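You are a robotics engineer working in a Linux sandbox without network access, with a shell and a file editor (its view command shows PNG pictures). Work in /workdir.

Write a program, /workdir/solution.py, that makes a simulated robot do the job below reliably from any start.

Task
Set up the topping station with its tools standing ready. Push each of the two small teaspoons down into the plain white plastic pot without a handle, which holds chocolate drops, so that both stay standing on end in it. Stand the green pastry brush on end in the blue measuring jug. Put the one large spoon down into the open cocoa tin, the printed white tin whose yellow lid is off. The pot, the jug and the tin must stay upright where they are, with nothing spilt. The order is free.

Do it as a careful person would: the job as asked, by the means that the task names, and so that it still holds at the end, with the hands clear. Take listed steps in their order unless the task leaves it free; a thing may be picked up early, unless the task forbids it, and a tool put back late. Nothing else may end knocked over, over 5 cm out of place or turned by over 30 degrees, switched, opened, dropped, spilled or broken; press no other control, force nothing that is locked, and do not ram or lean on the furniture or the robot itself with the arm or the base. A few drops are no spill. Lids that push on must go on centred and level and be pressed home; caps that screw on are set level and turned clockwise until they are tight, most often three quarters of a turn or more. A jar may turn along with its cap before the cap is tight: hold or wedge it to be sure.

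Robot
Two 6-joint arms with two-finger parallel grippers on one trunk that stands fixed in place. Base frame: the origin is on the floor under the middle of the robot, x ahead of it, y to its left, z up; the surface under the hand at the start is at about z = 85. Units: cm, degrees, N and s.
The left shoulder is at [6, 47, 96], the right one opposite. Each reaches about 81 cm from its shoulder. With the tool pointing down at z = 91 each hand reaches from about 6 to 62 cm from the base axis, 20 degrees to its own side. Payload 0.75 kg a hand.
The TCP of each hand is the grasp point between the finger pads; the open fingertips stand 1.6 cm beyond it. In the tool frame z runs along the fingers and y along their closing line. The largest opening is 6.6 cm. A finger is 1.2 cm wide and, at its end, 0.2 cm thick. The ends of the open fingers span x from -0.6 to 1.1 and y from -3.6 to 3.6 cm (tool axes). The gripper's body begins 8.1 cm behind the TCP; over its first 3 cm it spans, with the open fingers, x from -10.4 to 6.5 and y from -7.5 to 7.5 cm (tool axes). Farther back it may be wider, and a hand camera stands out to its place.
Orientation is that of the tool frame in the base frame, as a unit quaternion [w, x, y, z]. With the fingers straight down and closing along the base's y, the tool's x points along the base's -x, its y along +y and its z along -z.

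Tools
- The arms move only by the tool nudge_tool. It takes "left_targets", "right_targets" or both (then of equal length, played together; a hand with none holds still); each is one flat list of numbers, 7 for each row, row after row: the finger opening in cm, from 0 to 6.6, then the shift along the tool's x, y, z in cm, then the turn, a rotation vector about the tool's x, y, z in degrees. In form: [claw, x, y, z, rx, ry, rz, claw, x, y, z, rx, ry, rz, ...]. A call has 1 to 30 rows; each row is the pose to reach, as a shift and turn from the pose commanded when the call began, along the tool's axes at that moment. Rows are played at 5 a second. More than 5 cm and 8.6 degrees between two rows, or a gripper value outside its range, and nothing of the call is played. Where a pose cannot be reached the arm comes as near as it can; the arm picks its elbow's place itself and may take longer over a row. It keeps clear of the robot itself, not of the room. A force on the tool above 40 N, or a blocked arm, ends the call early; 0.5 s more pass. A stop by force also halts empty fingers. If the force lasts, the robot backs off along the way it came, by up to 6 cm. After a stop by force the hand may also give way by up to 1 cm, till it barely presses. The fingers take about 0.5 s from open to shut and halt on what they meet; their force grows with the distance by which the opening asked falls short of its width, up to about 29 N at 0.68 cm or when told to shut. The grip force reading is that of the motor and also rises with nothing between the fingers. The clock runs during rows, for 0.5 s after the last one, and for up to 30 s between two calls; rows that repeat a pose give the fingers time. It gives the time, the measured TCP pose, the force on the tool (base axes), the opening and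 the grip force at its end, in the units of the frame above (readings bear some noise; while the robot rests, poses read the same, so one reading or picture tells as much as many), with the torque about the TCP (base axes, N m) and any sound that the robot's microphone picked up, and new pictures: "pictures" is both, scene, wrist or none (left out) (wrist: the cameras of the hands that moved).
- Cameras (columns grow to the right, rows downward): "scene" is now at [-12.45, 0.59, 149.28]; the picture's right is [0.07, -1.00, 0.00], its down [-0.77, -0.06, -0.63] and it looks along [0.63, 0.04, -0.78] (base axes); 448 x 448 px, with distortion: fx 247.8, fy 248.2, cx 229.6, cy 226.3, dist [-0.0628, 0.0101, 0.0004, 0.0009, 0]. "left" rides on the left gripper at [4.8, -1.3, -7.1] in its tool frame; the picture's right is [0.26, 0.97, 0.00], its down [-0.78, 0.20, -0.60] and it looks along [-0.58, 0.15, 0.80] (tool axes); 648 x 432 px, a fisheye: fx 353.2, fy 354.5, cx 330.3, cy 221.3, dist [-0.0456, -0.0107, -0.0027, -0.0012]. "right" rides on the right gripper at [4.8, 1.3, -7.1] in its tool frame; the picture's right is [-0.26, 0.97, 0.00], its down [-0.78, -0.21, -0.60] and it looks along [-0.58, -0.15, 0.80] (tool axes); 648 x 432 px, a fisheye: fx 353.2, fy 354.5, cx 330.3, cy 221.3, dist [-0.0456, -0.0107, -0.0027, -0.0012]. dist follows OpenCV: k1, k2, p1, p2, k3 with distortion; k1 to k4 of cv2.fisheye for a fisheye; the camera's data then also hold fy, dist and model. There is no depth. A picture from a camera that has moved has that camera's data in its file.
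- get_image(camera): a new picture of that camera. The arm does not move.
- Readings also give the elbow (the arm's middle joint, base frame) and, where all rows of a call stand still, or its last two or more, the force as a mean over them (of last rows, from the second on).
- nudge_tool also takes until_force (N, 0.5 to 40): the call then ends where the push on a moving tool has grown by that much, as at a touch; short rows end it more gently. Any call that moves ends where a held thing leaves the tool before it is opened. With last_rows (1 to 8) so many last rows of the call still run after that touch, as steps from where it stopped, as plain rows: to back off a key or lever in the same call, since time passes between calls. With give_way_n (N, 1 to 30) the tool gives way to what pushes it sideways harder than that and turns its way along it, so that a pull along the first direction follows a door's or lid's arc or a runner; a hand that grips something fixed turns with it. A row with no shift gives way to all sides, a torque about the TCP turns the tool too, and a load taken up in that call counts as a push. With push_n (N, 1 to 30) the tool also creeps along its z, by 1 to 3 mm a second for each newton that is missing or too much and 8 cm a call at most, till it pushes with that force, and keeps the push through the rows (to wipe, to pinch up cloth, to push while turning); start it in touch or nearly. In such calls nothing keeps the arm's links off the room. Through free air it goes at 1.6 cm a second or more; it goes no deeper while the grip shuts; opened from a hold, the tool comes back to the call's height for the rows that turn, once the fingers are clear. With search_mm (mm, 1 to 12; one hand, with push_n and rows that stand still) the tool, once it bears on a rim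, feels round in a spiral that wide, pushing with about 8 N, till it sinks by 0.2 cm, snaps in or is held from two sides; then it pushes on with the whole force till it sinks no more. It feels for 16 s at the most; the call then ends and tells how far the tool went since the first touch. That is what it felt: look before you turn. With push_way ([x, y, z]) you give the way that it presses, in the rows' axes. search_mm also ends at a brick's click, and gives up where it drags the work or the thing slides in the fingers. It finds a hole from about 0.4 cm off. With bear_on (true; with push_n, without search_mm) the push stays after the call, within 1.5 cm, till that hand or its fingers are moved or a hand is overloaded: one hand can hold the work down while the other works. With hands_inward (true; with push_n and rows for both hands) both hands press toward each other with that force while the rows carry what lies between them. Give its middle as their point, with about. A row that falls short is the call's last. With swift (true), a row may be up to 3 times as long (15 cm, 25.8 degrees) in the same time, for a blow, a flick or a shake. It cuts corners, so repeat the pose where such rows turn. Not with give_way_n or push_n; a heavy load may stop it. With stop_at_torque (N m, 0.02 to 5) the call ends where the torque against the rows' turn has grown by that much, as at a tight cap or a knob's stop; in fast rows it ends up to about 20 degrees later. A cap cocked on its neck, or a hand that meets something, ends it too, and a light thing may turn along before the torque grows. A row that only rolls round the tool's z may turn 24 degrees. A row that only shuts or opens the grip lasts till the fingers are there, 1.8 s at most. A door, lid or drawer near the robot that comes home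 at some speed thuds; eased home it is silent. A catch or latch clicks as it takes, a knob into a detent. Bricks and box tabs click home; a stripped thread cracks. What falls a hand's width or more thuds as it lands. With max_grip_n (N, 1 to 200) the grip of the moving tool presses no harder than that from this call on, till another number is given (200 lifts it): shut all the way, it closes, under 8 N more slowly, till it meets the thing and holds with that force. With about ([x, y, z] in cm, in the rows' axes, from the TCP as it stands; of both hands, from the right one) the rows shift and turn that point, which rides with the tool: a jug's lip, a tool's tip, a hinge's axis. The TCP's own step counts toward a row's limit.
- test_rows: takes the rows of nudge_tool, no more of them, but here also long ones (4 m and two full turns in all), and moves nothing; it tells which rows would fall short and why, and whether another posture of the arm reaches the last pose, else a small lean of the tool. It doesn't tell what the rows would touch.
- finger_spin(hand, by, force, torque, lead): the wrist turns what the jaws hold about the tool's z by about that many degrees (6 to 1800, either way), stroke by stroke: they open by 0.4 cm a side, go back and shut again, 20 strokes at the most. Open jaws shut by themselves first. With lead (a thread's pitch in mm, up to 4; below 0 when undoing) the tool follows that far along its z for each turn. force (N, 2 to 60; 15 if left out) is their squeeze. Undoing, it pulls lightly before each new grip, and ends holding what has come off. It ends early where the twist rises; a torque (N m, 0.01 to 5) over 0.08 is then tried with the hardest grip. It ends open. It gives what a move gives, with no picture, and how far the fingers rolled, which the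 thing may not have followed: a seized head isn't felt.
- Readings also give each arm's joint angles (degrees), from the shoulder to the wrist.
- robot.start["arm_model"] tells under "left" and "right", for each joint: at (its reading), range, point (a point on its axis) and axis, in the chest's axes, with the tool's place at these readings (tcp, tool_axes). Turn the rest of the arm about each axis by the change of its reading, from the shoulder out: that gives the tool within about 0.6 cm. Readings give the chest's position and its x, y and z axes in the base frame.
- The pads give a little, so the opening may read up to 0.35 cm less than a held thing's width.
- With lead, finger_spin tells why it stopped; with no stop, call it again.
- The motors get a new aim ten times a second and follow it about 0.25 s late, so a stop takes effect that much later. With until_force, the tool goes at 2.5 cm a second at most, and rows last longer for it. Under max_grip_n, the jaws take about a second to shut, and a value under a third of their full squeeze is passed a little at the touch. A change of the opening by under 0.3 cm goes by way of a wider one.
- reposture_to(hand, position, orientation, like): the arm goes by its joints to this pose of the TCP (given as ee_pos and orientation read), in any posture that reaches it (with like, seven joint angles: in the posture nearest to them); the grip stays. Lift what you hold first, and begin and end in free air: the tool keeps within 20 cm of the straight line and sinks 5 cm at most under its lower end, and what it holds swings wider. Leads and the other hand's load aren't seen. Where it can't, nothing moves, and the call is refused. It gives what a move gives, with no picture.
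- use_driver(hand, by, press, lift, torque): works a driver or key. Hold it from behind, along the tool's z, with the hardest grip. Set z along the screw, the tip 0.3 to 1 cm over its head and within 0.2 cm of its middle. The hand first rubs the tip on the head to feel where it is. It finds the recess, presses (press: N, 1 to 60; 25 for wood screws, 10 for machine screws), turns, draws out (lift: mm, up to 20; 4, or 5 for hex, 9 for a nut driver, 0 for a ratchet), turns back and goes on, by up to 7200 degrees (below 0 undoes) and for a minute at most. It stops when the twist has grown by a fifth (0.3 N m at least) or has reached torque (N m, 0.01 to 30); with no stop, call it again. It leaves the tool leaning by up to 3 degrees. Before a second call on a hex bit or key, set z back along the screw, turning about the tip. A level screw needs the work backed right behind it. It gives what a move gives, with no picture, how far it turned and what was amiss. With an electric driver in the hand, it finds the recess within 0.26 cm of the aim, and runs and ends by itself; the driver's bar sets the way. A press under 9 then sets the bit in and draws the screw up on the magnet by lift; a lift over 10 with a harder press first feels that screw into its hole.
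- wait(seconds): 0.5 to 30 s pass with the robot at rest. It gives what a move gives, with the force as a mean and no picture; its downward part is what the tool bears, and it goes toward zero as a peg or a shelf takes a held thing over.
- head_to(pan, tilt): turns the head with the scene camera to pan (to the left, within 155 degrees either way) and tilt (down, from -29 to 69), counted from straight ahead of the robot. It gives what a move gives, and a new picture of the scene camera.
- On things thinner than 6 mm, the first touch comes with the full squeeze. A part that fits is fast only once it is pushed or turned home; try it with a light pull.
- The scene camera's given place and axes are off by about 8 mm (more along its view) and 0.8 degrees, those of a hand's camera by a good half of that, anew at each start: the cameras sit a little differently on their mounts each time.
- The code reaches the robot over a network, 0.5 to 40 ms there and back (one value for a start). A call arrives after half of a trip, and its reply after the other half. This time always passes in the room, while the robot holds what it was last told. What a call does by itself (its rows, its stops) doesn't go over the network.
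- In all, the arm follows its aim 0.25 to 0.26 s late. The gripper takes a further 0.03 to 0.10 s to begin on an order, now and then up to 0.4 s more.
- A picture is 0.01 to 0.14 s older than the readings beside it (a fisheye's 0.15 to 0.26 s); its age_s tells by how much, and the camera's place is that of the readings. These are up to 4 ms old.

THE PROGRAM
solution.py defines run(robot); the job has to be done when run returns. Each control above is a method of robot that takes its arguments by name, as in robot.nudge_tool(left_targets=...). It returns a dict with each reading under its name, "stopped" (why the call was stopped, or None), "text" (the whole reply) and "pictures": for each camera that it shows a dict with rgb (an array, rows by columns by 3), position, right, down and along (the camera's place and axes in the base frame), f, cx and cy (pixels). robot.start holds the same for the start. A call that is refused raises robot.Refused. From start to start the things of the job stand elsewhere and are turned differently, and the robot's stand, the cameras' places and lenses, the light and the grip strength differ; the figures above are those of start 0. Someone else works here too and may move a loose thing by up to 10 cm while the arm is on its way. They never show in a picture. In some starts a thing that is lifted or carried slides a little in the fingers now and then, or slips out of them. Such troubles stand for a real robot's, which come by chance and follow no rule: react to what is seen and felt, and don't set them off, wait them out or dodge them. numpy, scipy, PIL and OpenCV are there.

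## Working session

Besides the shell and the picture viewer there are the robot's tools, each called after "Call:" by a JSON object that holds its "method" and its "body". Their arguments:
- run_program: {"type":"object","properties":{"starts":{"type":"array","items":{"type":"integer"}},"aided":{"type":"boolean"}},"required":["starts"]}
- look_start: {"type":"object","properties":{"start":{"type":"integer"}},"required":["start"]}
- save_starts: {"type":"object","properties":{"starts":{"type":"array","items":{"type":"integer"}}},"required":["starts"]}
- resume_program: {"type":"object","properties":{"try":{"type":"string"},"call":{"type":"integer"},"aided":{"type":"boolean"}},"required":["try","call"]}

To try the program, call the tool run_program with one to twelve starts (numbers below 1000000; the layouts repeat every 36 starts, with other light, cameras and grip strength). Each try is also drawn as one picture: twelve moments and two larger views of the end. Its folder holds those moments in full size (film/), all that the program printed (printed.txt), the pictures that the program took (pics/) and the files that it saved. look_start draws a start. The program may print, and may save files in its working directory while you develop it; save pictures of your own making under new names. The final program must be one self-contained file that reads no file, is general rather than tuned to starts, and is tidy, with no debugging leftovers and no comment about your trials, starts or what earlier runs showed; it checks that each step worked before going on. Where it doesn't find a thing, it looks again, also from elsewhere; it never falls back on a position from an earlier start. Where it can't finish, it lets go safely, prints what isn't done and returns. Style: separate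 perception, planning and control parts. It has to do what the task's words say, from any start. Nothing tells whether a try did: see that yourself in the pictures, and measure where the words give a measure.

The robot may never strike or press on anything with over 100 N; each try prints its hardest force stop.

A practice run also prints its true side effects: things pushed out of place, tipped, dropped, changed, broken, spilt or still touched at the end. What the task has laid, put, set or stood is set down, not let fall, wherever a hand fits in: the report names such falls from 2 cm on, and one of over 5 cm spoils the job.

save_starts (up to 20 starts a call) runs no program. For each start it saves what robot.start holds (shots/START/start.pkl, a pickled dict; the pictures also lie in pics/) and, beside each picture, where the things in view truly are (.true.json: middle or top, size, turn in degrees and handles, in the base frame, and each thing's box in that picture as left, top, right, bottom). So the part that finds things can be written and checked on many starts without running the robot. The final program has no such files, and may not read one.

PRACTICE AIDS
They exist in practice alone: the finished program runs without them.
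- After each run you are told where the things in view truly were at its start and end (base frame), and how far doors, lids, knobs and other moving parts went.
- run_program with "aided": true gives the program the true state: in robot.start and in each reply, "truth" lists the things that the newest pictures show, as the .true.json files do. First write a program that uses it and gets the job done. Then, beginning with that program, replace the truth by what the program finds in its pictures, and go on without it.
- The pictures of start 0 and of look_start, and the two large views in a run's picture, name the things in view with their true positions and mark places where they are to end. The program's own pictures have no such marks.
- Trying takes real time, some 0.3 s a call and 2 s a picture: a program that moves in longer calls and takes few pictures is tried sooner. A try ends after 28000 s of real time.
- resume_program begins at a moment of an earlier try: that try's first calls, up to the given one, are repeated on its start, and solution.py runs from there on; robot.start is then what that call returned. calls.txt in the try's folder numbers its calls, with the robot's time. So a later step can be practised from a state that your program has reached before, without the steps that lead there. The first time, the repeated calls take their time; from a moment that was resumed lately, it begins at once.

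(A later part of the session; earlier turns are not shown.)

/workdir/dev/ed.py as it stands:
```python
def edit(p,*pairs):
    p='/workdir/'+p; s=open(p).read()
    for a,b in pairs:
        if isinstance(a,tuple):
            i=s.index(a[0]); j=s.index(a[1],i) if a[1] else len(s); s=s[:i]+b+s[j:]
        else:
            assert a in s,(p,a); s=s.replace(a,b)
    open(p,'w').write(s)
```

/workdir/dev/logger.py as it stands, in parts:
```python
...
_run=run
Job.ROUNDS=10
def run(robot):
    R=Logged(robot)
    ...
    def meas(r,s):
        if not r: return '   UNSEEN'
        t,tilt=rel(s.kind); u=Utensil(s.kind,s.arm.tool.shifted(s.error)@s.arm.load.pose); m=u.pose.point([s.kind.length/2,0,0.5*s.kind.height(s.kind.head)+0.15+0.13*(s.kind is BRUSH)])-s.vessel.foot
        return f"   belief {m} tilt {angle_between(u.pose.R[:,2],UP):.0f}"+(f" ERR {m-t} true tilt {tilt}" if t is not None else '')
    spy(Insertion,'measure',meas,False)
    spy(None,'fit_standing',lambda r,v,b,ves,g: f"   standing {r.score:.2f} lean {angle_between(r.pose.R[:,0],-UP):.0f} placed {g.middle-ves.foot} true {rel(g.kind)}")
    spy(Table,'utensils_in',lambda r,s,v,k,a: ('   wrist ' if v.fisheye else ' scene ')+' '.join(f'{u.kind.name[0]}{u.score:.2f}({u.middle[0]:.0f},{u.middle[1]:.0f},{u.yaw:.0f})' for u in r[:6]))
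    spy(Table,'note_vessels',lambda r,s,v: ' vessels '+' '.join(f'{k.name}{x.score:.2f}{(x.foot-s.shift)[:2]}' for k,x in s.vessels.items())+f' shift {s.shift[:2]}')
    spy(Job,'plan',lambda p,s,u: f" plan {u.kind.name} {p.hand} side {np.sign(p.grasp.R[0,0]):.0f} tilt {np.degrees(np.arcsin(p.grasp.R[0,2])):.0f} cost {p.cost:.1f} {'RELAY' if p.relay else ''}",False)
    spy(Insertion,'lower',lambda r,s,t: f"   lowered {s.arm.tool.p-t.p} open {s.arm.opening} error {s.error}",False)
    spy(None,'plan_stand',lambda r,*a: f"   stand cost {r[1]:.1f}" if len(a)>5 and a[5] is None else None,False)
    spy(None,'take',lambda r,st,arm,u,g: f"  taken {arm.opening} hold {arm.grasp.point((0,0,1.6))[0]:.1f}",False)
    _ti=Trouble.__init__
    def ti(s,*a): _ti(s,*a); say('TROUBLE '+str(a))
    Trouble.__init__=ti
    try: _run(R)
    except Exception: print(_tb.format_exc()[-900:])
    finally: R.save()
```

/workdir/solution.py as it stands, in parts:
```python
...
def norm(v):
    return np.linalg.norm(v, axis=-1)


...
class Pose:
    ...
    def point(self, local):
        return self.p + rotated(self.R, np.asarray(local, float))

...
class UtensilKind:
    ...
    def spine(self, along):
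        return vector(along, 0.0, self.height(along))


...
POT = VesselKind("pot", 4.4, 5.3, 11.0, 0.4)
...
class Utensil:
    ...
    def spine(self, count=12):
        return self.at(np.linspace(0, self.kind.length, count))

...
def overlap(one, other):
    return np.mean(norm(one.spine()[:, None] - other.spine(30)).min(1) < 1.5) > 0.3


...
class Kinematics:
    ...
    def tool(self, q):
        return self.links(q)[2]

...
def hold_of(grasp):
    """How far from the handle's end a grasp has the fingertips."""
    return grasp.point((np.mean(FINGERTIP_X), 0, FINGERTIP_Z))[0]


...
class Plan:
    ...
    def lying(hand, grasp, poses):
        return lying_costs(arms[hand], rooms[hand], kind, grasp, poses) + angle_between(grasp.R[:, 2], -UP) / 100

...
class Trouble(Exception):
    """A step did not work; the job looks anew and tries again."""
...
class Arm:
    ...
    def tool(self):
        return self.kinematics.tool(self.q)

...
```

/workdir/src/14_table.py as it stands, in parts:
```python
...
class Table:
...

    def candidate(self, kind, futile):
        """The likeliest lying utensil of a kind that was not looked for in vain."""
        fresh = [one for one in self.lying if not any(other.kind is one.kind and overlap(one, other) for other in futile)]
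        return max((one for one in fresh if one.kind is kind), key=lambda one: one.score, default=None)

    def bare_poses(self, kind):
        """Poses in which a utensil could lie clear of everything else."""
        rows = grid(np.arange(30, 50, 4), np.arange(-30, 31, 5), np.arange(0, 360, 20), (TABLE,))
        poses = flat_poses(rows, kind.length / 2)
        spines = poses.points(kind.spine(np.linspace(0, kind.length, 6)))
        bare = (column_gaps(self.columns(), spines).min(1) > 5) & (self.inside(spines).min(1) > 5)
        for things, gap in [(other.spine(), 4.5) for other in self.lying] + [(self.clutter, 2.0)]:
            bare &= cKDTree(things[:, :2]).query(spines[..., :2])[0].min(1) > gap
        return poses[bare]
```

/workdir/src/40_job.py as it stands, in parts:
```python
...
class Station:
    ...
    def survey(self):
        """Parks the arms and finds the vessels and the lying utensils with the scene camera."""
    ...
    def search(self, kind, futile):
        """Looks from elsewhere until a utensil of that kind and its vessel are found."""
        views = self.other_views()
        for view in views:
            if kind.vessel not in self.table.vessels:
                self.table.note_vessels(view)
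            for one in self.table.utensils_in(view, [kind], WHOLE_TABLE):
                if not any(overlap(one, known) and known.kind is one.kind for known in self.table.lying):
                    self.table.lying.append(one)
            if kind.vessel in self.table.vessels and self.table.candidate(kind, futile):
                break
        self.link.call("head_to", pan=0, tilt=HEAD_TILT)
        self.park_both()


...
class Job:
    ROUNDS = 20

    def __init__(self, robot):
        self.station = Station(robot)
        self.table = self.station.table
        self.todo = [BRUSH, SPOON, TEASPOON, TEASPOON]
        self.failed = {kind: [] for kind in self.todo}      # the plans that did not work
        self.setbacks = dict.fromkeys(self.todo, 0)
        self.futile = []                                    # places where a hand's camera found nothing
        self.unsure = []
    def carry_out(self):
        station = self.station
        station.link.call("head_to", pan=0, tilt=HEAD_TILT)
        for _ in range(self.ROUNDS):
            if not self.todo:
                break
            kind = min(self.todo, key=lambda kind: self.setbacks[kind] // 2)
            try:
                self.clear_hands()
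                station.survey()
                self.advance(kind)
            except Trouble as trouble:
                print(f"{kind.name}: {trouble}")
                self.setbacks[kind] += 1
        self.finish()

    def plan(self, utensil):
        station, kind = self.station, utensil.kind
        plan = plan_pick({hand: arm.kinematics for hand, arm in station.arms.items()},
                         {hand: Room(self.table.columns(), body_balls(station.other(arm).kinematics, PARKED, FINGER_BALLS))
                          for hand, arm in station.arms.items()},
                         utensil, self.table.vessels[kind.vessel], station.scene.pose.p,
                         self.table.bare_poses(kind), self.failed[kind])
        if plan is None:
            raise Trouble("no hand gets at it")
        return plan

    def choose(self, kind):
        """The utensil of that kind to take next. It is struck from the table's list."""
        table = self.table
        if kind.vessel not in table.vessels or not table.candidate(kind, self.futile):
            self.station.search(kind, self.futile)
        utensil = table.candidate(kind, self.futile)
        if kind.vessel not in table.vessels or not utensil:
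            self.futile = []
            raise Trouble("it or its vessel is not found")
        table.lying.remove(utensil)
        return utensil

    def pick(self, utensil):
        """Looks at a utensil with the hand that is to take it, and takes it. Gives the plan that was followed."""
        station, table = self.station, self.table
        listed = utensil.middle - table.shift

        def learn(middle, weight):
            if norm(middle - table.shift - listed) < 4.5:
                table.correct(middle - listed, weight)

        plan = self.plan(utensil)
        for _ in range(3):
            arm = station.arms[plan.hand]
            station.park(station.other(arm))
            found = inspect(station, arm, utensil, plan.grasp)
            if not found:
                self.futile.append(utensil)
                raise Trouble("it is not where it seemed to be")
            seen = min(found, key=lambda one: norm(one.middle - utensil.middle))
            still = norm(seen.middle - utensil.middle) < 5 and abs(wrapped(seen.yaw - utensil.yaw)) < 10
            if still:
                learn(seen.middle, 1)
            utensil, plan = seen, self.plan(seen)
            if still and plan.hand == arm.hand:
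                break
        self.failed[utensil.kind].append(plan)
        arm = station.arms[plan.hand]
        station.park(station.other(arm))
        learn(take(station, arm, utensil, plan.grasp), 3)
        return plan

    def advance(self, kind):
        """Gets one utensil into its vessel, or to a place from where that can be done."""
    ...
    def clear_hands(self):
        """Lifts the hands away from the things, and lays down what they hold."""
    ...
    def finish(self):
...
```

```bash
cd /workdir && cat > dev/x.py <<'EOF'
from ed import edit
edit('src/14_table.py',
(("    def candidate(self, kind, futile):","    def bare_poses("),'''    def candidates(self, kind, futile):
        """The lying utensils of a kind that were not looked for in vain, the likeliest first."""
        vain = [one for one in futile if one.kind is kind]
        fresh = [one for one in self.lying if one.kind is kind and not any(overlap(one, other) for other in vain)]
        return sorted(fresh, key=lambda one: -one.score)

    def hemmed_in(self, utensil):
        """Whether its handle lies so near an empty vessel that a long utensil in that would be in the way."""
        return any(norm((utensil.spine()[:8] - vessel.foot)[:, :2]).min() < kind.rim_radius + 6.5
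                   for kind, vessel in self.vessels.items()
                   if kind not in (POT, utensil.kind.vessel) and not vessel.holds)

'''))
edit('src/40_job.py',
("self.table.candidate(kind, futile)","self.table.candidates(kind, futile)"),
("    ROUNDS = 20\n","    ROUNDS = 30\n"),
(("        for _ in range(self.ROUNDS):","    def plan(self, utensil):"),'''        kind = self.todo[0]
        for _ in range(self.ROUNDS):
            try:
                self.clear_hands()
                station.survey()
                self.recheck()
                if not self.todo:
                    break
                kind = min(self.todo, key=self.urgency)
                self.advance(kind)
            except Trouble as trouble:
                print(f"{kind.name}: {trouble}")
                self.setbacks[kind] += 1
        self.finish()

    def waiting(self, kind):
        """The likeliest lying utensils of a kind, as many as are still to be done."""
        return self.table.candidates(kind, self.futile)[:self.todo.count(kind)]

    def urgency(self, kind):
        """What keeps failing waits for the others; what would get harder to reach goes first."""
        return self.setbacks[kind] // 2, not any(map(self.table.hemmed_in, self.waiting(kind)))

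    def recheck(self):
        """Takes a utensil on again if it was not seen standing and one too many of its kind lies on the table."""
        for kind in list(self.unsure):
            if sum(one.score > 0.3 for one in self.table.candidates(kind, self.futile)) > self.todo.count(kind):
                self.unsure.remove(kind)
                self.todo.append(kind)

'''),
(("        table = self.table\n        if kind.vessel not in table.vessels or not table.candidate","    def pick(self"),'''        table = self.table
        if kind.vessel not in table.vessels or not self.waiting(kind):
            self.station.search(kind, self.futile)
        if kind.vessel not in table.vessels or not self.waiting(kind):
            self.futile = []
            raise Trouble("it or its vessel is not found")
        utensil = max(self.waiting(kind), key=table.hemmed_in)
        table.lying.remove(utensil)
        return utensil

'''))
edit('dev/logger.py',("Job.ROUNDS=10\n","Job.ROUNDS=14\n"),
('f"   lowered {s.arm.tool.p-t.p}','f"   lowered {r} {s.arm.tool.p-t.p}'),
("hold {arm.grasp.point((0,0,1.6))[0]:.1f}","hold {hold_of(arm.grasp):.1f}"),
("cost {p.cost:.1f} {'RELAY'","roll {np.degrees(np.arcsin(p.grasp.R[1,2])):.0f} hold {hold_of(p.grasp):.1f} cost {p.cost:.1f} {'RELAY'"))
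EOF
cd dev && python x.py && ./build.sh dev/logger.py && cd .. && python -m pyflakes solution.py 2>/dev/null | head; python -c "import ast;ast.parse(open('solution.py').read())"; grep -n "candidate" src/*.py
```

```text
src/14_table.py:110:    def candidates(self, kind, futile):
src/40_job.py:103:            if kind.vessel in self.table.vessels and self.table.candidates(kind, futile):
src/40_job.py:372:        return self.table.candidates(kind, self.futile)[:self.todo.count(kind)]
src/40_job.py:381:            if sum(one.score > 0.3 for one in self.table.candidates(kind, self.futile)) > self.todo.count(kind):
```

Call:
{"method": "run_program", "body": {"starts": [74,50,103,40], "aided": true}}

```text
start 74: the program ran to its end; ended at 641 s after 346 calls; force stops 0; side effects: none; picture: runs/017_start74/film.png
truly, at the start (base frame, cm): teaspoon middle [47.5, 15.4, 85.7], turned -78.0 degrees; chocolate drop pot middle [61.3, 3.5, 90.5], turned -75.0 degrees; teaspoon middle [39.0, 1.2, 85.7], turned -150.0 degrees; pastry brush middle [39.6, -21.7, 85.5], turned -54.0 degrees; measuring jug middle [63.8, -27.0, 92.2], turned 52.0 degrees; spoon middle [39.1, 31.7, 85.9], turned -97.0 degrees; cocoa tin middle [49.7, 28.1, 91.3], turned -93.0 degrees
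truly, at the end (base frame, cm): teaspoon middle [61.0, -0.7, 92.8], turned 70.0 degrees; chocolate drop pot middle [61.3, 3.4, 90.5], turned -75.0 degrees; teaspoon middle [57.3, 4.8, 92.5], turned -31.0 degrees; pastry brush middle [61.6, -30.2, 94.3], turned 33.0 degrees; measuring jug middle [63.8, -27.0, 92.2], turned 52.0 degrees; spoon middle [48.9, 26.0, 94.4], turned 71.0 degrees; cocoa tin middle [49.7, 28.1, 91.3], turned -93.0 degrees
teaspoon: the teaspoon is no longer under the hand
The topping station is set up.

start 50: the program ran to its end; ended at 481 s after 248 calls; force stops 0; side effects: none; picture: runs/017_start50/film.png
truly, at the start (base frame, cm): teaspoon middle [43.8, 7.0, 85.7], turned -78.0 degrees; chocolate drop pot middle [54.4, 3.8, 90.5], turned 84.0 degrees; teaspoon middle [36.4, 19.5, 85.7], turned 93.0 degrees; pastry brush middle [30.2, -11.9, 85.5], turned -93.0 degrees; measuring jug middle [59.3, -24.5, 92.2], turned 126.0 degrees; spoon middle [46.8, 26.8, 85.9], turned 100.0 degrees; cocoa tin middle [56.9, 15.8, 91.3], turned 98.0 degrees
truly, at the end (base frame, cm): teaspoon middle [50.2, 4.1, 92.4], turned -23.0 degrees; chocolate drop pot middle [54.1, 2.9, 90.5], turned 85.0 degrees; teaspoon middle [54.8, -0.8, 92.4], turned 91.0 degrees; pastry brush middle [61.4, -24.5, 94.3], turned -132.0 degrees; measuring jug middle [59.3, -24.5, 92.2], turned 126.0 degrees; spoon middle [57.4, 14.2, 94.1], turned 121.0 degrees; cocoa tin middle [56.9, 15.8, 91.3], turned 98.0 degrees
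The topping station is set up.

start 103: the program ran to its end; ended at 731 s after 382 calls; force stops 1, the hardest at 41 N; side effects: none; picture: runs/017_start103/film.png
truly, at the start (base frame, cm): teaspoon middle [46.5, -15.1, 85.7], turned 93.0 degrees; chocolate drop pot middle [58.8, -11.8, 90.5], turned 0.0 degrees; teaspoon middle [32.4, -8.7, 85.7], turned 57.0 degrees; pastry brush middle [27.3, -33.1, 85.5], turned 112.0 degrees; measuring jug middle [55.1, -31.2, 92.2], turned -4.0 degrees; spoon middle [41.3, 2.5, 85.9], turned -4.0 degrees; cocoa tin middle [47.3, 15.8, 91.3], turned -123.0 degrees
truly, at the end (base frame, cm): teaspoon middle [55.2, -10.0, 92.3], turned -6.0 degrees; chocolate drop pot middle [58.9, -10.7, 90.5], turned 4.0 degrees; teaspoon middle [59.4, -7.0, 92.3], turned -86.0 degrees; pastry brush middle [56.9, -28.1, 95.8], turned -137.0 degrees; measuring jug middle [55.1, -31.2, 92.2], turned -4.0 degrees; spoon middle [47.2, 13.6, 94.3], turned 71.0 degrees; cocoa tin middle [47.3, 15.7, 91.3], turned -123.0 degrees
brush: the right arm was stopped: stopped in row 2 (right hand): the force on the tool passed its limit at 41 N (the readings are from after the stop); the commanded pose is now the measured one
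teaspoon: the teaspoon is no longer under the hand
teaspoon: the teaspoon cannot be stood up as it is held
The topping station is set up.

start 40: the program ran to its end; ended at 592 s after 317 calls; force stops 0; side effects: none; picture: runs/017_start40/film.png
truly, at the start (base frame, cm): teaspoon middle [49.7, 17.4, 85.7], turned -101.0 degrees; chocolate drop pot middle [63.1, 12.3, 90.5], turned -31.0 degrees; teaspoon middle [30.8, 21.2, 85.7], turned 4.0 degrees; pastry brush middle [32.6, -6.3, 85.5], turned -140.0 degrees; measuring jug middle [50.5, -14.8, 92.2], turned -83.0 degrees; spoon middle [38.7, 39.0, 85.9], turned -76.0 degrees; cocoa tin middle [62.4, 26.1, 91.3], turned -80.0 degrees; tapered steel bowl middle [57.1, -63.0, 88.0], turned -90.0 degrees
truly, at the end (base frame, cm): teaspoon middle [58.9, 13.2, 92.4], turned -5.0 degrees; chocolate drop pot middle [63.0, 12.3, 90.5], turned -31.0 degrees; teaspoon middle [63.2, 8.9, 92.2], turned 112.0 degrees; pastry brush middle [48.8, -13.9, 94.3], turned 14.0 degrees; measuring jug middle [50.5, -14.7, 92.2], turned -83.0 degrees; spoon middle [62.1, 24.3, 94.3], turned 97.0 degrees; cocoa tin middle [62.4, 26.1, 91.3], turned -81.0 degrees
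The topping station is set up.
```

```bash
cd /workdir; cat runs/017_start74/trace.txt | cut -c1-170
```

```text
[4]  vessels jug0.66[ 65.5 -27.9] tin0.60[51.2 29.8] pot0.48[63.6  4.4] shift [0. 0.]
[4]  scene t0.50(40,2,-150) b0.47(41,-22,-53) t0.46(49,17,-75) s0.34(39,33,-98)
[4]  plan teaspoon left side -1 tilt 0 roll 0 hold 7.7 cost 11.2 RELAY
[6]    wrist t0.47(48,16,-74) s0.27(44,6,50)
[6]  plan teaspoon left side -1 tilt 0 roll 0 hold 7.7 cost 11.0 RELAY
[8]    handle 0.36 [ 0.  -1.1] -3 z85.0 frozen
[11]    handle 0.11 [ 0.  -0.4] -0 z85.0 frozen
[11] TROUBLE ('the teaspoon is no longer under the hand',)
[15]  vessels jug0.64[ 65.5 -27.9] tin0.59[51.2 29.8] pot0.48[63.5  4.2] shift [-0.5 -0.5]
[15]  scene b0.43(41,-22,-53) t0.40(39,1,-150) t0.35(47,6,-84) s0.32(39,32,-99)
[15]  plan brush right side 1 tilt 5 roll 0 hold 3.4 cost 0.9 
[17]    wrist b0.49(40,-23,-53)
[17]  plan brush right side 1 tilt 5 roll 0 hold 3.4 cost 0.9 
[19]    handle 0.73 [-0.2  0.4] 0 z85.0
[22]    handle 0.62 [-0.   0.1] -0 z85.0
[33]    handle 0.50 [-0.1  0.1] -1 z85.1
[36]   taken 2.18 hold 3.3
[36]    stand cost 0.8
[39]    align 0.54
[43]    held 0.64 0.66 off [ 1.  -0.7  0.3] rot [-1.7  1.1]
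[43]    belief [-0.9 -2.4 29.8] tilt 97 ERR [-0.3  0.   0.2] true tilt 97
[46]    held 0.67 0.68 off [ 0.2  0.  -0.4] rot [-0.1  2.2]
[46]    belief [-1.8 -1.3 29.2] tilt 97 ERR [-0.4  0.1 -0.1] true tilt 99
[68]    lowered True [ 0.   0.  -1.2] open 2.18 error [ 1.2 -0.7 -0.1]
[71]    standing 0.37 lean 12 placed [-2.9 -2.2  9.6] true (array([-1.3, -2. ,  9.3]), 122)
[76]  vessels jug0.68[ 65.5 -27.9] tin0.61[51.2 29.8] pot0.48[63.5  4.2] shift [-1.5 -0.5]
[76]  scene s0.35(38,32,-98) s0.34(39,2,-148) t0.31(46,6,-84) b0.19(81,-44,154) s0.16(43,32,-61)
[76]  plan spoon left side 1 tilt 23 roll 0 hold 5.6 cost 0.2 
[78]    wrist s0.50(38,32,-95) s0.19(27,29,86)
[78]  plan spoon left side 1 tilt 23 roll 0 hold 5.6 cost 0.2 
[80]    handle 0.76 [0.2 0.7] 1 z85.0
[83]    handle 0.84 [-0.   0.2] -0 z85.0
[93]    handle 0.87 [-0.   0.2] 0 z85.1
[96]   taken 0.94 hold 5.8
[96]    stand cost 0.0
[98]    align 0.68
[102]    held 0.71 0.53 off [ 0.4  0.5 -0.4] rot [-0.8 -3.4]
[102]    belief [ 0.7  0.1 26.2] tilt 93 ERR [ 0.2  0.  -0.8] true tilt 96
[105]    held 0.63 0.50 off [-0.1  0.   0.2] rot [-0.3 -0.9]
[105]    belief [-0.2 -0.2 27.2] tilt 93 ERR [ 0.1 -0.  -0.6] true tilt 97
[126]    lowered True [ 0.1 -0.6 -0.4] open 0.9 error [ 0.3  0.5 -0.2]
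[129]    standing 0.46 lean 4 placed [ 0.  -0.4  9.5] true (array([-0.5, -1.3,  9.9]), 82)
[133]  vessels jug0.67[ 65.5 -27.9] tin0.62[51.2 29.8] pot0.48[63.6  4.2] shift [-1.3 -0.9]
[133]  scene t0.43(39,1,-151) t0.34(46,6,-84) s0.17(52,6,-40) b0.16(81,-45,145)
[133]  plan teaspoon right side -1 tilt -24 roll 0 hold 5.1 cost 9.1 RELAY
[136]    wrist t0.58(46,5,-81) t0.41(39,0,-149) t0.17(29,-17,85)
[136]  plan teaspoon right side -1 tilt -24 roll 0 hold 5.1 cost 9.1 RELAY
[138]    handle 0.69 [-0.1 -0.3] -0 z85.0
[141]    handle 0.66 [-0. -0.] 0 z85.0 frozen
[153]    handle 0.65 [-0.  -0.1] 0 z84.7 frozen
[156]   taken 0.62 hold 5.2
[176]  vessels jug0.68[ 65.5 -27.9] tin0.59[51.2 29.8] pot0.47[63.6  4.2] shift [-1.2 -1. ]
[176]  scene t0.46(42,-10,-81) t0.29(46,6,-83) b0.18(81,-45,155)
[176]  plan teaspoon left side 1 tilt 36 roll 0 hold 3.2 cost 4.6 
[178]    wrist t0.59(45,6,-81) t0.48(41,-9,-80)
[178]  plan teaspoon left side 1 tilt 36 roll 0 hold 3.2 cost 4.5 
[180]    handle 0.67 [0.3 0.6] -1 z85.0
[183]    handle 0.72 [-0.   0.1] 0 z85.0
[195]    handle 0.82 [0.2 0.1] 0 z84.6
[198]   taken 0.74 hold 3.2
[198]    stand cost 4.1
[200]    align 0.71
[204]    held 0.37 0.03 off [ 0.7  0.3 -1. ] rot [ 2.6 -3.3]
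[204]    UNSEEN
[206]    stand cost 4.1
[208]    align 0.69
[212]    held 0.64 0.37 off [ 0.5 -0.8  0.4] rot [ 0.5 -3.2]
[212]    belief [-1.2  0.1 23.3] tilt 106 ERR [ 0.  -0.1 -0.4] true tilt 107
[231]    lowered True [-0.1 -0.2  1. ] open 0.74 error [ 0.6 -0.7  0.4]
[234]    standing 0.24 lean 18 placed [-3.7  1.1  8.3] true (array([-4. ,  1.4,  7.8]), 108)
[238]  vessels jug0.67[ 65.5 -27.9] tin0.61[51.2 29.8] pot0.49[63.6  4.3] shift [-1.3 -0.8]
[238]  scene t0.33(46,6,-84)
[238]  plan teaspoon left side -1 tilt 12 roll 0 hold 5.1 cost 10.5 RELAY
[240]    wrist t0.51(46,6,-78) s0.19(31,-4,92)
[240]  plan teaspoon left side -1 tilt 12 roll 0 hold 5.1 cost 10.1 RELAY
[242]    handle 0.62 [ 0.  -0.5] -0 z85.0 frozen
[245]    handle 0.64 [0.  0.2] -0 z85.0 frozen
[256]    handle 0.58 [0.  0.1] -0 z84.9 frozen
[259]   taken 0.62 hold 5.2
[278]  vessels jug0.68[ 65.5 -27.9] tin0.62[51.1 29.8] pot0.47[63.6  4.3] shift [-1.2 -0.8]
[278]  scene t0.43(33,9,80) b0.18(80,-44,145)
[278]  plan teaspoon right side 1 tilt 20 roll 0 hold 3.2 cost 5.1 
[280]    wrist t0.51(34,8,77)
[280]  plan teaspoon right side 1 tilt 20 roll 0 hold 3.2 cost 5.2 
[282]    handle 0.83 [-0. -0.] -0 z85.0
[285]    handle 0.82 [ 0.3 -0. ] 1 z85.0
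[297]    handle 0.78 [0.  0.1] -1 z84.7
[300]   taken 0.16 hold 3.2
[300]    stand cost 5.6
[302]    align 0.66
[306]    held 0.49 0.03 off [ 0.1 -0.2 -0.2] rot [ 1.8 -4.3]
[306]    held 0.45 0.04 off [-0.  -0.9 -0.7] rot [ 4.  -9.1]
[306]    UNSEEN
[308]    stand cost 5.6
[311]    align 0.57
[315]    held 0.59 0.46 off [-0.2  1.5 -0.1] rot [ 0.7 -5.3]
[315]    held 0.53 0.40 off [-0.1  2.   0.4] rot [-8.4 -4.2]
[315]    belief [ 0.3 -0.4 22.6] tilt 88 ERR [-0.   0.7 -0.3] true tilt 86
[320]    held 0.51 0.45 off [-0.3  0.2  0.2] rot [-0.1  0.1]
[320]    held 0.45 0.40 off [-0.4  0.5  0.4] rot [-6.6 -0.2]
[320]    belief [-0.4 -1.6 23.3] tilt 86 ERR [-0.1  0.7 -0.2] true tilt 84
[339]    lowered True [ 0.4 -0.4  1.2] open 0.16 error [0.2 1.3 0. ]
[342]    standing 0.35 lean 13 placed [-0.1 -3.3  8.6] true (array([-0.3, -4.2,  7.8]), 84)
[346]  vessels jug0.67[ 65.5 -27.9] tin0.63[51.1 29.8] pot0.51[63.6  4.3] shift [-1.2 -0.9]
[346]  scene t0.24(78,-3,-5) b0.17(81,-45,155)
```

```bash
cd /workdir && cat runs/017_start103/trace.txt | cut -c1-170
```

```text
[4]  vessels jug0.49[ 56.9 -32. ] tin0.52[49.5 15.8] pot0.41[ 61.6 -12.3] shift [0. 0.]
[4]  scene t0.54(34,-9,58) s0.47(43,2,-5) b0.43(30,-34,113) t0.36(49,-15,95)
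[4]  plan teaspoon right side -1 tilt 0 roll -22 hold 7.7 cost 10.1 RELAY
[6]    wrist t0.55(47,-15,88) s0.37(44,3,-9)
[6]  plan teaspoon right side -1 tilt 0 roll -11 hold 7.7 cost 9.5 RELAY
[8]    handle 0.66 [0.  0.6] -1 z85.0 frozen
[13]    handle 0.66 [0. 0.] 0 z85.0 frozen
[24]    handle 0.78 [ 0.  -0.1] -1 z85.0 frozen
[27]   taken 0.49 hold 7.5
[46]  vessels jug0.51[ 56.9 -32. ] tin0.52[49.5 15.8] pot0.45[ 61.6 -12.3] shift [-2.   0.1]
[46]  scene t0.57(32,-9,57) b0.50(28,-34,113) s0.44(41,2,-5) t0.32(34,-25,86)
[46]  plan brush right side -1 tilt 14 roll 0 hold 3.4 cost 0.1 
[48]    wrist b0.63(27,-33,107)
[48]  plan brush right side -1 tilt 14 roll 0 hold 3.4 cost 0.1 
[50]    handle 0.59 [-0.2 -0.4] 1 z85.0
[53]    handle 0.56 [-0. -0.] -0 z85.0
[61] TROUBLE ('the right arm was stopped: stopped in row 2 (right hand): the force on the tool passed its limit at 41 N (the readings are from after the stop); the comman
[65]  vessels jug0.49[ 57. -32.] tin0.53[49.5 15.8] pot0.41[ 61.6 -12.2] shift [-2.1  0.4]
[65]  scene t0.54(32,-9,57) b0.43(28,-34,112) s0.43(41,3,-4) t0.31(34,-25,87)
[65]  plan brush right side 1 tilt 23 roll 0 hold 3.4 cost 0.3 
[67]    wrist b0.60(27,-33,107)
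[67]  plan brush right side 1 tilt 23 roll 0 hold 3.4 cost 0.3 
[69]    handle 0.67 [-0.2 -0.7] 1 z85.0
[72]    handle 0.69 [ 0.  -0.2] -0 z85.0
[82]    handle 0.71 [-0.  -0.1] -0 z85.2
[85]   taken 2.18 hold 3.4
[85]    stand cost 0.1
[87]    align 0.59
[91]    held 0.59 0.62 off [ 1.8 -0.5  0. ] rot [-1.1 -2.3]
[91]    belief [ 3.6  0.8 29.5] tilt 82 ERR [ 0.3 -0.3 -0.2] true tilt 82
[94]    held 0.63 0.64 off [-0.1 -0.1 -0.7] rot [1.2 2.3]
[94]    belief [ 1.3  1.5 28.8] tilt 80 ERR [-0.1 -0.2 -1. ] true tilt 81
[116]    lowered True [-0.1  0.5 -0.7] open 2.15 error [ 1.7 -0.6 -0.7]
[119]    standing 0.59 lean 10 placed [ 2.5  3.2 10. ] true (array([ 3.3,  3. , 10.8]), 84)
[123]  vessels jug0.49[ 56.9 -32. ] tin0.52[49.5 15.8] pot0.44[ 61.6 -12.1] shift [-2.6  0.9]
[123]  scene t0.56(32,-8,57) s0.45(41,3,-5) t0.31(33,-24,86) b0.27(81,-37,162)
[123]  plan spoon left side 1 tilt 14 roll 0 hold 5.6 cost 0.1 
[125]    wrist s0.58(42,2,-5) t0.42(34,-8,55) t0.16(25,3,-79)
[125]  plan spoon left side 1 tilt 14 roll 0 hold 5.6 cost 0.2 
[127]    handle 0.75 [-0.4 -0.5] 1 z85.0
[131]    handle 0.78 [-0.1 -0.1] -0 z85.0
[141]    handle 0.88 [-0.3 -0.1] -0 z85.1
[144]   taken 0.96 hold 5.6
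[144]    stand cost 0.0
[146]    align 0.67
[150]    held 0.75 0.51 off [0.2 1.4 0.1] rot [ 0.5 -2.2]
[150]    belief [ 0.3  0.1 26.8] tilt 85 ERR [ 0.1  0.3 -1.1] true tilt 87
[153]    held 0.79 0.59 off [-0.   0.1  0.3] rot [-2.3  1. ]
[153]    belief [-0.3 -1.3 26.9] tilt 88 ERR [-0.   0.2 -0.8] true tilt 88
[174]    lowered True [-0.  -0.4 -0.4] open 0.96 error [0.2 1.4 0.5]
[177]    standing 0.22 lean 8 placed [-0.2 -1.3  9.4] true (array([ 0.2, -2.2,  9.6]), 73)
[181]  vessels jug0.50[ 56.9 -32. ] tin0.59[49.6 15.8] pot0.44[ 61.6 -12.2] shift [-2.4  0.4]
[181]  scene t0.56(32,-9,58) t0.32(33,-25,86) b0.28(81,-37,162)
[181]  plan teaspoon right side -1 tilt 28 roll 0 hold 3.2 cost 3.1 
[183]    wrist t0.47(32,-9,53) t0.46(32,-25,82) s0.23(24,-1,82) t0.20(50,9,-129)
[183]  plan teaspoon right side -1 tilt 28 roll 0 hold 3.2 cost 3.1 
[185]    handle 0.72 [ 0.1 -0.2] 0 z85.0
[189]    handle 0.13 [-0.8 -2.3] -2 z85.0
[189] TROUBLE ('the teaspoon is no longer under the hand',)
[193]  vessels jug0.50[ 56.9 -32. ] tin0.58[49.5 15.8] pot0.43[ 61.7 -12.3] shift [-2.4  0.4]
[193]  scene t0.41(32,-15,54) t0.33(33,-25,86) b0.30(81,-37,165)
[193]  plan teaspoon right side -1 tilt 20 roll 0 hold 3.2 cost 4.3 
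[195]    wrist t0.50(33,-26,81) t0.50(32,-15,46) s0.22(23,-12,-94)
[195]  plan teaspoon right side 1 tilt 28 roll 0 hold 3.2 cost 6.0 
[198]    handle 0.72 [0.6 0.1] 0 z85.0
[201]    handle 0.73 [ 0.1 -0.1] 0 z85.0
[211]    handle 0.80 [ 0. -0.] -1 z84.9
[214]   taken 0.73 hold 3.1
[214]    stand cost 2.4
[216]    align 0.72
[220]    held 0.53 0.27 off [ 0.5 -1.   0. ] rot [ 1.9 -1.5]
[220]    belief [ 0.8  0.9 22.9] tilt 92 ERR [ 0.  -0.4 -0.2] true tilt 96
[241]    lowered True [-0.1  0.4  0.3] open 0.69 error [ 0.5 -1.   0. ]
[244]    standing 0.36 lean 6 placed [0.2 3.3 7.6] true (array([0.3, 3.6, 7.4]), 94)
[248]  vessels jug0.48[ 56.9 -32. ] tin0.59[49.6 15.8] pot0.49[ 61.7 -11.3] shift [-2.4  0.5]
[248]  scene t0.27(33,-25,86) b0.27(81,-37,161) t0.17(75,-6,-1) t0.16(82,46,152)
[248]  plan teaspoon right side 1 tilt 36 roll 0 hold 3.2 cost 3.6 
[250]    wrist t0.46(33,-25,81)
[250]  plan teaspoon right side 1 tilt 36 roll 0 hold 3.2 cost 3.6 
[252]    handle 0.71 [-0.  -0.4] -0 z85.0
[255]    handle 0.79 [ 0.2 -0.2] 1 z85.0
[265]    handle 0.73 [-0.1 -0.1] -1 z85.1
[268]   taken 0.69 hold 3.2
[268]    stand cost 3.1
[270]    align 0.67
[275]    held 0.68 0.06 off [0.2 0.9 0.2] rot [ 1.5 -1.3]
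[275]    UNSEEN
[277]    stand cost 3.1
[281]    align 0.66
[286]    held 0.37 0.22 off [-4.3  3.5  1.3] rot [ 12.6 -34.9]
[286]    held 0.33 0.36 off [-0.6  2.   2.1] rot [  7.7 -14.6]
[286]    belief [-1.   2.2 25.2] tilt 105 ERR [-2.7  2.1  0.4] true tilt 90
[289]    held 0.45 0.22 off [-1.9  0.4  0.7] rot [ 6.8 -8.9]
[289]    held 0.47 0.24 off [-5.   2.2 -0. ] rot [ 10.4 -23.8]
[289]    belief [-2.6 -0.6 22.8] tilt 86 ERR [-4.   2.2  1.1] true tilt 85
[289] TROUBLE ('the teaspoon cannot be stood up as it is held',)
[319]  vessels jug0.49[ 56.9 -32. ] tin0.59[49.5 15.8] pot0.49[ 61.7 -11.3] shift [-2.4  0.5]
[319]  scene t0.38(43,-5,74) b0.25(84,-38,166) t0.18(75,-6,-2)
[319]  plan teaspoon right side -1 tilt 28 roll 0 hold 3.2 cost 5.7 
[321]    wrist t0.58(44,-5,69)
[321]  plan teaspoon right side -1 tilt 28 roll 0 hold 3.2 cost 5.3 
[323]    handle 0.62 [-0.2  0.3] 0 z85.0
[326]    handle 0.58 [ 0.1 -0.1] 1 z85.0
[337]    handle 0.56 [0.  0.1] -1 z85.0
[340]   taken 0.73 hold 3.3
[340]    stand cost 4.6
[342]    align 0.66
[346]    held 0.37 0.00 off [ 0.1 -0.   0.1] rot [ 1.  -3.1]
[346]    UNSEEN
[348]    stand cost 4.6
[351]    align 0.60
[355]    held 0.49 0.35 off [ 0.1 -0.5 -0.1] rot [ 0.5 -3.5]
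[355]    belief [-1.5 -0.1 23. ] tilt 106 ERR [-0.3 -0.3 -0.2] true tilt 102
[374]    lowered True [-0.2  0.2  0.7] open 0.73 error [-0.1 -0.4 -0.1]
[377]    standing 0.28 lean 14 placed [-3.7  0.6  8. ] true (array([-3.7,  0.7,  7.4]), 104)
[382]  vessels jug0.49[ 56.9 -32. ] tin0.58[49.5 15.8] pot0.50[ 61.6 -11.1] shift [-2.3  0.5]
[382]  scene b0.27(82,-37,162) t0.15(82,-9,149)
```

View /workdir/runs/017_start103/film.png

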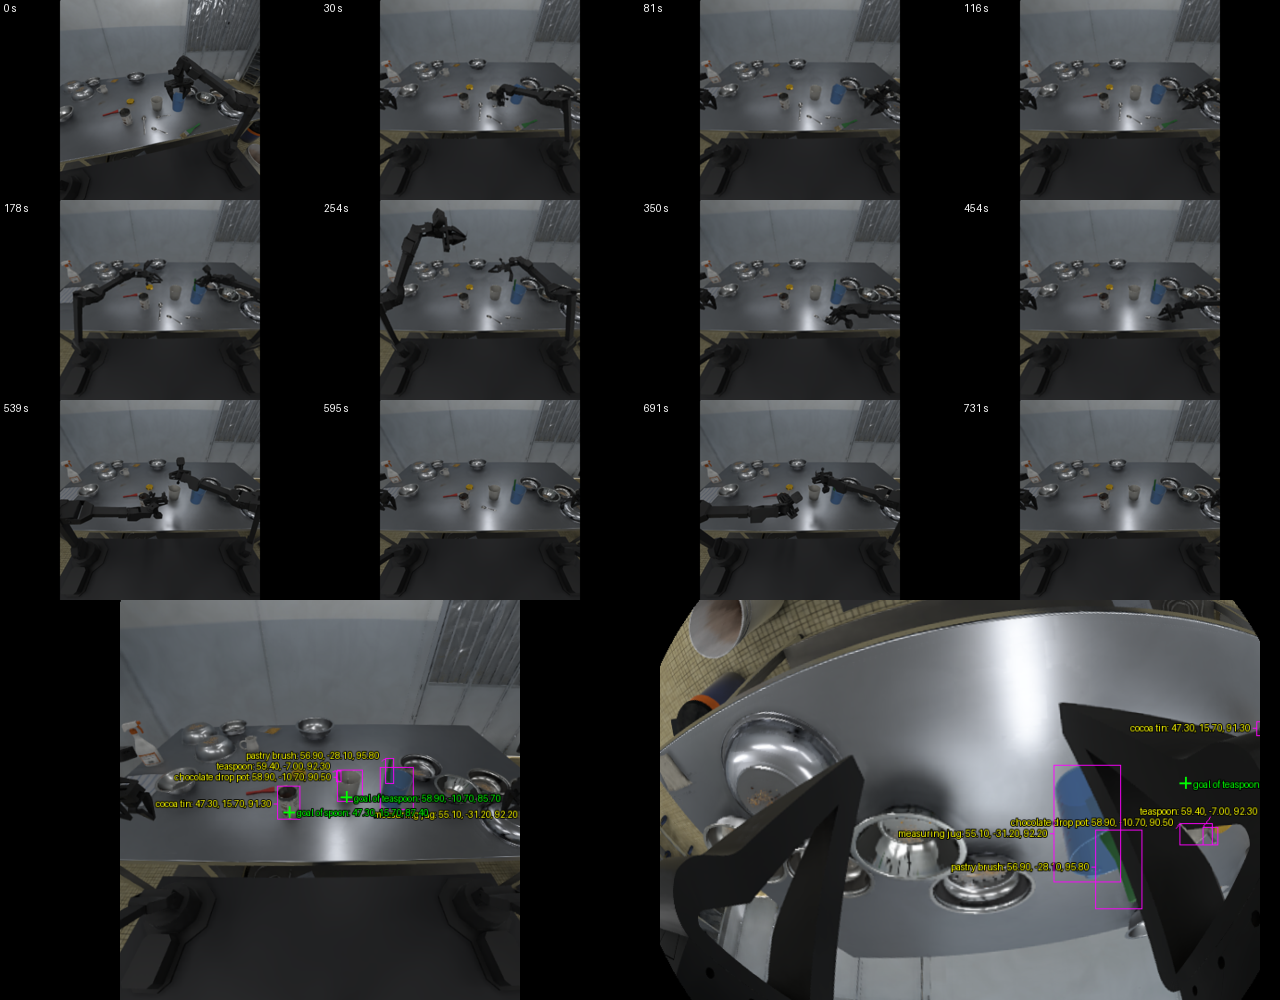

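```bash
cd /workdir && for d in runs/017_*; do echo $d $(stat -c '%w | %y' $d/trace.txt) $(ls -lt --time-style=full-iso $d/pics | tail -1 | awk '{print $7}'); done; cat dev/t_log.py; cd dev; python t_log.py 017_start74 right 46 72
```

```text
runs/017_start103 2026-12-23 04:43:16.153462107 +0000 | 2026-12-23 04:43:16.155409889 +0000 00:00:00.000000000
runs/017_start40 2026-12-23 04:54:21.125432244 +0000 | 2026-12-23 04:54:21.130187474 +0000 00:00:00.000000000
runs/017_start50 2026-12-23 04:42:54.645463073 +0000 | 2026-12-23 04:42:54.647191151 +0000 00:00:00.000000000
runs/017_start74 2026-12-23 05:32:28.085329539 +0000 | 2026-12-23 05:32:28.090541765 +0000 00:00:00.000000000
from tools import *
# t_log.py run hand from to
L=pickle.load(open(f'/workdir/runs/{sys.argv[1]}/log.pkl','rb'))['log']; h=sys.argv[2]
for i in range(int(sys.argv[3]),int(sys.argv[4])+1):
    n,k,r=L[i]
    if n=='nudge_tool': print(i,len(list(k.values())[0])//7,'claw',list(k.values())[0][0],r[h+'_ee_pos'],r[h+'_opening'],r[h+'_grasp_force'],r[h+'_force'],(r['stopped'] or '')[:50],r.get('sound',''))
47 2 claw 0.0 [59.65, -30.64, 122.01] 2.18 32.9 [18.6, 2.8, 1.7]  
48 3 claw 0.0 [59.55, -30.63, 121.35] 2.18 33.3 [1.4, 0.0, 6.2]  
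49 2 claw 0.0 [59.5, -30.6, 120.34] 2.18 32.8 [1.0, 0.2, 6.0]  
50 2 claw 0.0 [59.58, -30.59, 119.4] 2.18 33.2 [2.1, 0.6, 6.8]  
51 2 claw 0.0 [59.61, -30.59, 118.43] 2.18 33.1 [1.2, 0.7, 6.1]  
52 2 claw 0.0 [59.64, -30.63, 117.56] 2.18 32.6 [0.1, -0.4, 6.3]  
53 2 claw 0.0 [59.64, -30.62, 116.62] 2.18 32.8 [1.7, 0.1, 5.9]  
54 2 claw 0.0 [59.51, -30.62, 115.63] 2.18 33.0 [0.0, 0.0, 5.8]  
55 16 claw 0.0 [58.46, -31.41, 105.56] 2.18 32.9 [3.2, 1.9, 7.4]  
56 2 claw 0.0 [58.49, -31.46, 105.16] 2.18 33.3 [1.8, 1.3, 6.6]  
57 2 claw 0.0 [58.44, -31.44, 104.6] 2.18 33.1 [1.7, 1.2, 6.0]  
58 2 claw 0.0 [58.5, -31.42, 104.09] 2.18 33.4 [2.2, 1.4, 6.8]  
59 2 claw 0.0 [58.45, -31.49, 103.58] 2.18 32.4 [3.1, 0.3, 6.1]  
60 2 claw 0.0 [58.45, -31.48, 103.22] 2.18 33.1 [3.0, -0.1, 7.4]  
61 2 claw 0.0 [58.45, -31.49, 103.19] 2.18 32.5 [-0.9, -0.9, 7.8]  
62 2 claw 0.0 [58.43, -31.52, 103.14] 2.18 33.3 [2.4, -0.1, 10.4]  
63 2 claw 0.0 [58.46, -31.5, 102.39] 2.18 33.4 [2.9, 1.0, 7.8]  
64 2 claw 0.0 [58.52, -31.46, 101.68] 2.18 32.7 [1.9, 0.7, 8.2]  
65 2 claw 0.0 [58.48, -31.49, 101.55] 2.18 33.1 [2.5, 0.6, 9.7]  
66 2 claw 0.0 [58.45, -31.51, 101.54] 2.18 33.1 [-3.4, -0.7, 13.6]  
67 1 claw 0.0 [58.49, -31.5, 101.52] 2.18 32.9 [1.0, -0.2, 1.2]  
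68 3 claw 0.0 [58.54, -31.61, 101.8] 2.18 33.0 [9.1, 1.0, -9.1]  
69 2 claw 3.7800000000000002 [58.5, -31.57, 101.93] 3.78 0.0 [8.1, 1.9, -8.2]  
70 10 claw 3.7800000000000002 [58.37, -31.67, 112.92] 3.78 0.2 [0.5, 0.7, -9.7]  
72 30 claw 6.6 [58.38, -31.72, 113.29] 3.78 0.1 [3.7, 0.2, -6.5]  
```

```bash
cd /workdir && for s in 50 40; do grep -E "plan|taken|held|belief|lowered|standing|TROUBLE|UNSEEN" runs/017_start$s/trace.txt | cut -c1-150; echo; done
```

```text
[4]  plan brush right side -1 tilt 5 roll 0 hold 3.4 cost 0.5 
[6]  plan brush right side -1 tilt 5 roll 0 hold 3.4 cost 0.4 
[27]   taken 2.22 hold 3.6
[34]    held 0.63 0.67 off [-0.3 -0.2 -0.3] rot [-1.1 -1.5]
[34]    belief [ 1.4  1.1 29.6] tilt 81 ERR [-0.2  0.   0. ] true tilt 81
[54]    lowered True [-0.1 -0.1 -0.3] open 2.2 error [-0.3 -0.2 -0.3]
[57]    standing 0.32 lean 13 placed [ 2.5  2.6 10.4] true (array([1.2, 1.2, 9.3]), 58)
[62]  plan spoon left side -1 tilt 0 roll 0 hold 9.0 cost 4.2 RELAY
[64]  plan spoon left side 1 tilt 5 roll 0 hold 5.6 cost 4.1 
[82]   taken 0.93 hold 5.2
[88]    held 0.34 0.38 off [ 0.3  0.4 -1.1] rot [3.2 0.7]
[88]    belief [ 0.5  0.4 26.1] tilt 89 ERR [ 0.3  0.1 -0.9] true tilt 90
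[92]    held 0.33 0.39 off [0.1 0.2 0.4] rot [-3.3  2.5]
[92]    belief [ 0.1 -0.4 27.5] tilt 94 ERR [ 0.3  0.2 -0.5] true tilt 94
[114]    lowered True [-0.  0. -0.] open 0.93 error [ 0.4  0.6 -0.7]
[117]    standing 0.22 lean 10 placed [0.  0.2 9.8] true (array([-0.1, -0.6,  9.8]), 80)
[121]  plan teaspoon left side 1 tilt 28 roll 0 hold 3.2 cost 3.9 
[123]  plan teaspoon left side 1 tilt 28 roll 0 hold 3.2 cost 3.8 
[141]   taken 0.76 hold 3.0
[147]    held 0.68 0.02 off [-0.6  0.9  0.5] rot [-0.3 -2.3]
[147]    UNSEEN
[156]    held 0.66 0.64 off [-1.4 -0.7 -0.3] rot [-1.3 -0. ]
[156]    belief [-2.1 -2.2 22.7] tilt 95 ERR [-0.3  0.3 -0.7] true tilt 94
[159]    held 0.47 0.64 off [0.1 0.1 0.8] rot [-2.6  1.3]
[159]    belief [-0.9 -1.3 23.3] tilt 95 ERR [-0.3  0.4 -0.3] true tilt 93
[178]    lowered True [ 0.1 -0.3  0.2] open 0.76 error [-1.3 -0.2  0.2]
[181]    standing 0.44 lean 10 placed [-0.  -3.3  7.6] true (array([ 0.4, -3.7,  7.4]), 84)
[185]  plan teaspoon left side -1 tilt 24 roll 20 hold 7.7 cost 12.4 RELAY
[187]  plan teaspoon left side 1 tilt 36 roll 0 hold 3.2 cost 7.4 
[209]   taken 0.78 hold 3.0
[215]    held 0.57 0.01 off [-0.4  0.3  0.2] rot [-1.7 -5.1]
[215]    UNSEEN
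[224]    held 0.55 0.53 off [-0.3 -0.5  0.3] rot [-3.8  0.1]
[224]    belief [-2.   0.  22.9] tilt 104 ERR [-0.1  0.3 -0.1] true tilt 108
[241]    lowered True [ 0.1 -0.2  0.9] open 0.76 error [-0.4 -0.3  0.2]
[244]    standing 0.54 lean 29 placed [-3.4  1.2  8.2] true (array([-3.9,  1.2,  7.4]), 110)

[4]  plan brush right side 1 tilt -24 roll 0 hold 5.4 cost 4.9 RELAY
[6]  plan brush right side 1 tilt -4 roll 0 hold 3.4 cost 3.0 
[25]   taken 2.18 hold 3.4
[31]    held 0.27 0.01 off [-1.7  0.2 -0.4] rot [ 0.4 -2.9]
[31]    UNSEEN
[39]    held 0.73 0.22 off [-0.9  1.2 -1.1] rot [-3.5  5.8]
[39]    UNSEEN
[47]    held 0.81 0.71 off [-1.3  2.   0.2] rot [0.8 2.7]
[47]    belief [-4.   0.8 30. ] tilt 96 ERR [-0.2  0.8  0.5] true tilt 96
[52]    held 0.87 0.71 off [ 0.4  1.3 -0. ] rot [-1.8  0.7]
[52]    belief [-2.3 -0.4 29.4] tilt 98 ERR [-0.3  0.8  0.5] true tilt 98
[74]    lowered True [-0.3  0.6 -0.7] open 2.18 error [-1.5  1.7  0.2]
[77]    standing 0.37 lean 12 placed [-3.8 -0.3 10.1] true (array([-1.5, -0.7,  9.3]), 122)
[82]  plan spoon left side 1 tilt 14 roll 0 hold 5.6 cost 0.1 
[84]  plan spoon left side 1 tilt 14 roll 0 hold 5.6 cost 0.1 
[103]   taken 0.94 hold 5.8
[109]    held 0.49 0.41 off [ 0.3 -1.1  0.2] rot [ -9.7 -15.2]
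[109]    belief [ 2.3 -2.4 27. ] tilt 104 ERR [-0.5 -0.3 -0.2] true tilt 104
[112]    held 0.44 0.47 off [ 0.1  0.1 -0.5] rot [-0.5 -1.5]
[112]    belief [-1.   0.2 26.2] tilt 103 ERR [-0.3 -0.2 -0.7] true tilt 101
[132]    lowered True [-0.2 -0.3 -0.2] open 0.94 error [ 0.4 -0.9 -0.3]
[135]    standing 0.40 lean 10 placed [-1.8  0.3  9.5] true (array([-1. ,  0.5,  9.9]), 93)
[139]  plan teaspoon left side 1 tilt 28 roll 0 hold 3.2 cost 4.4 
[141]  plan teaspoon left side 1 tilt 28 roll 0 hold 3.2 cost 4.4 
[159]   taken 0.74 hold 3.2
[165]    held 0.43 0.06 off [ 0.6 -0.9 -0.1] rot [-0.4 -1.7]
[165]    UNSEEN
[173]    held 0.71 0.43 off [ 0.7 -0.9 -0. ] rot [ 1.9 -0.6]
[173]    belief [-0.  -2.4 22.8] tilt 94 ERR [ 0.1 -0.2 -0.4] true tilt 94
[194]    lowered True [0.6 0.2 0.6] open 0.74 error [ 0.6 -1.  -0. ]
[197]    standing 0.28 lean 15 placed [-0.7 -2.5  7.9] true (array([-0.7, -3.3,  7.4]), 87)
[201]  plan teaspoon left side 1 tilt 0 roll 22 hold 7.7 cost 10.9 RELAY
[203]  plan teaspoon left side 1 tilt 0 roll 11 hold 7.7 cost 10.4 RELAY
[233]   taken 0.47 hold 8.2
[252]  plan teaspoon left side 1 tilt 36 roll 0 hold 3.2 cost 3.7 
[254]  plan teaspoon left side 1 tilt 36 roll 0 hold 3.2 cost 3.3 
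[273]   taken 0.74 hold 3.0
[279]    held 0.67 0.14 off [ 0.2 -0.6 -0.3] rot [-1.5 -2.1]
[279]    UNSEEN
[289]    held 0.75 0.64 off [ 0.4 -1.1  0.4] rot [ 1.2 -0.2]
[289]    belief [-1.4 -0.4 23. ] tilt 103 ERR [ 0.1 -0.4 -0. ] true tilt 104
[309]    lowered True [-0.2 -0.1  0.9] open 0.74 error [ 0.4 -1.   0.4]
[312]    standing 0.21 lean 12 placed [-3.9  0.8  8.1] true (array([-4.1,  0.9,  7.4]), 106)
```

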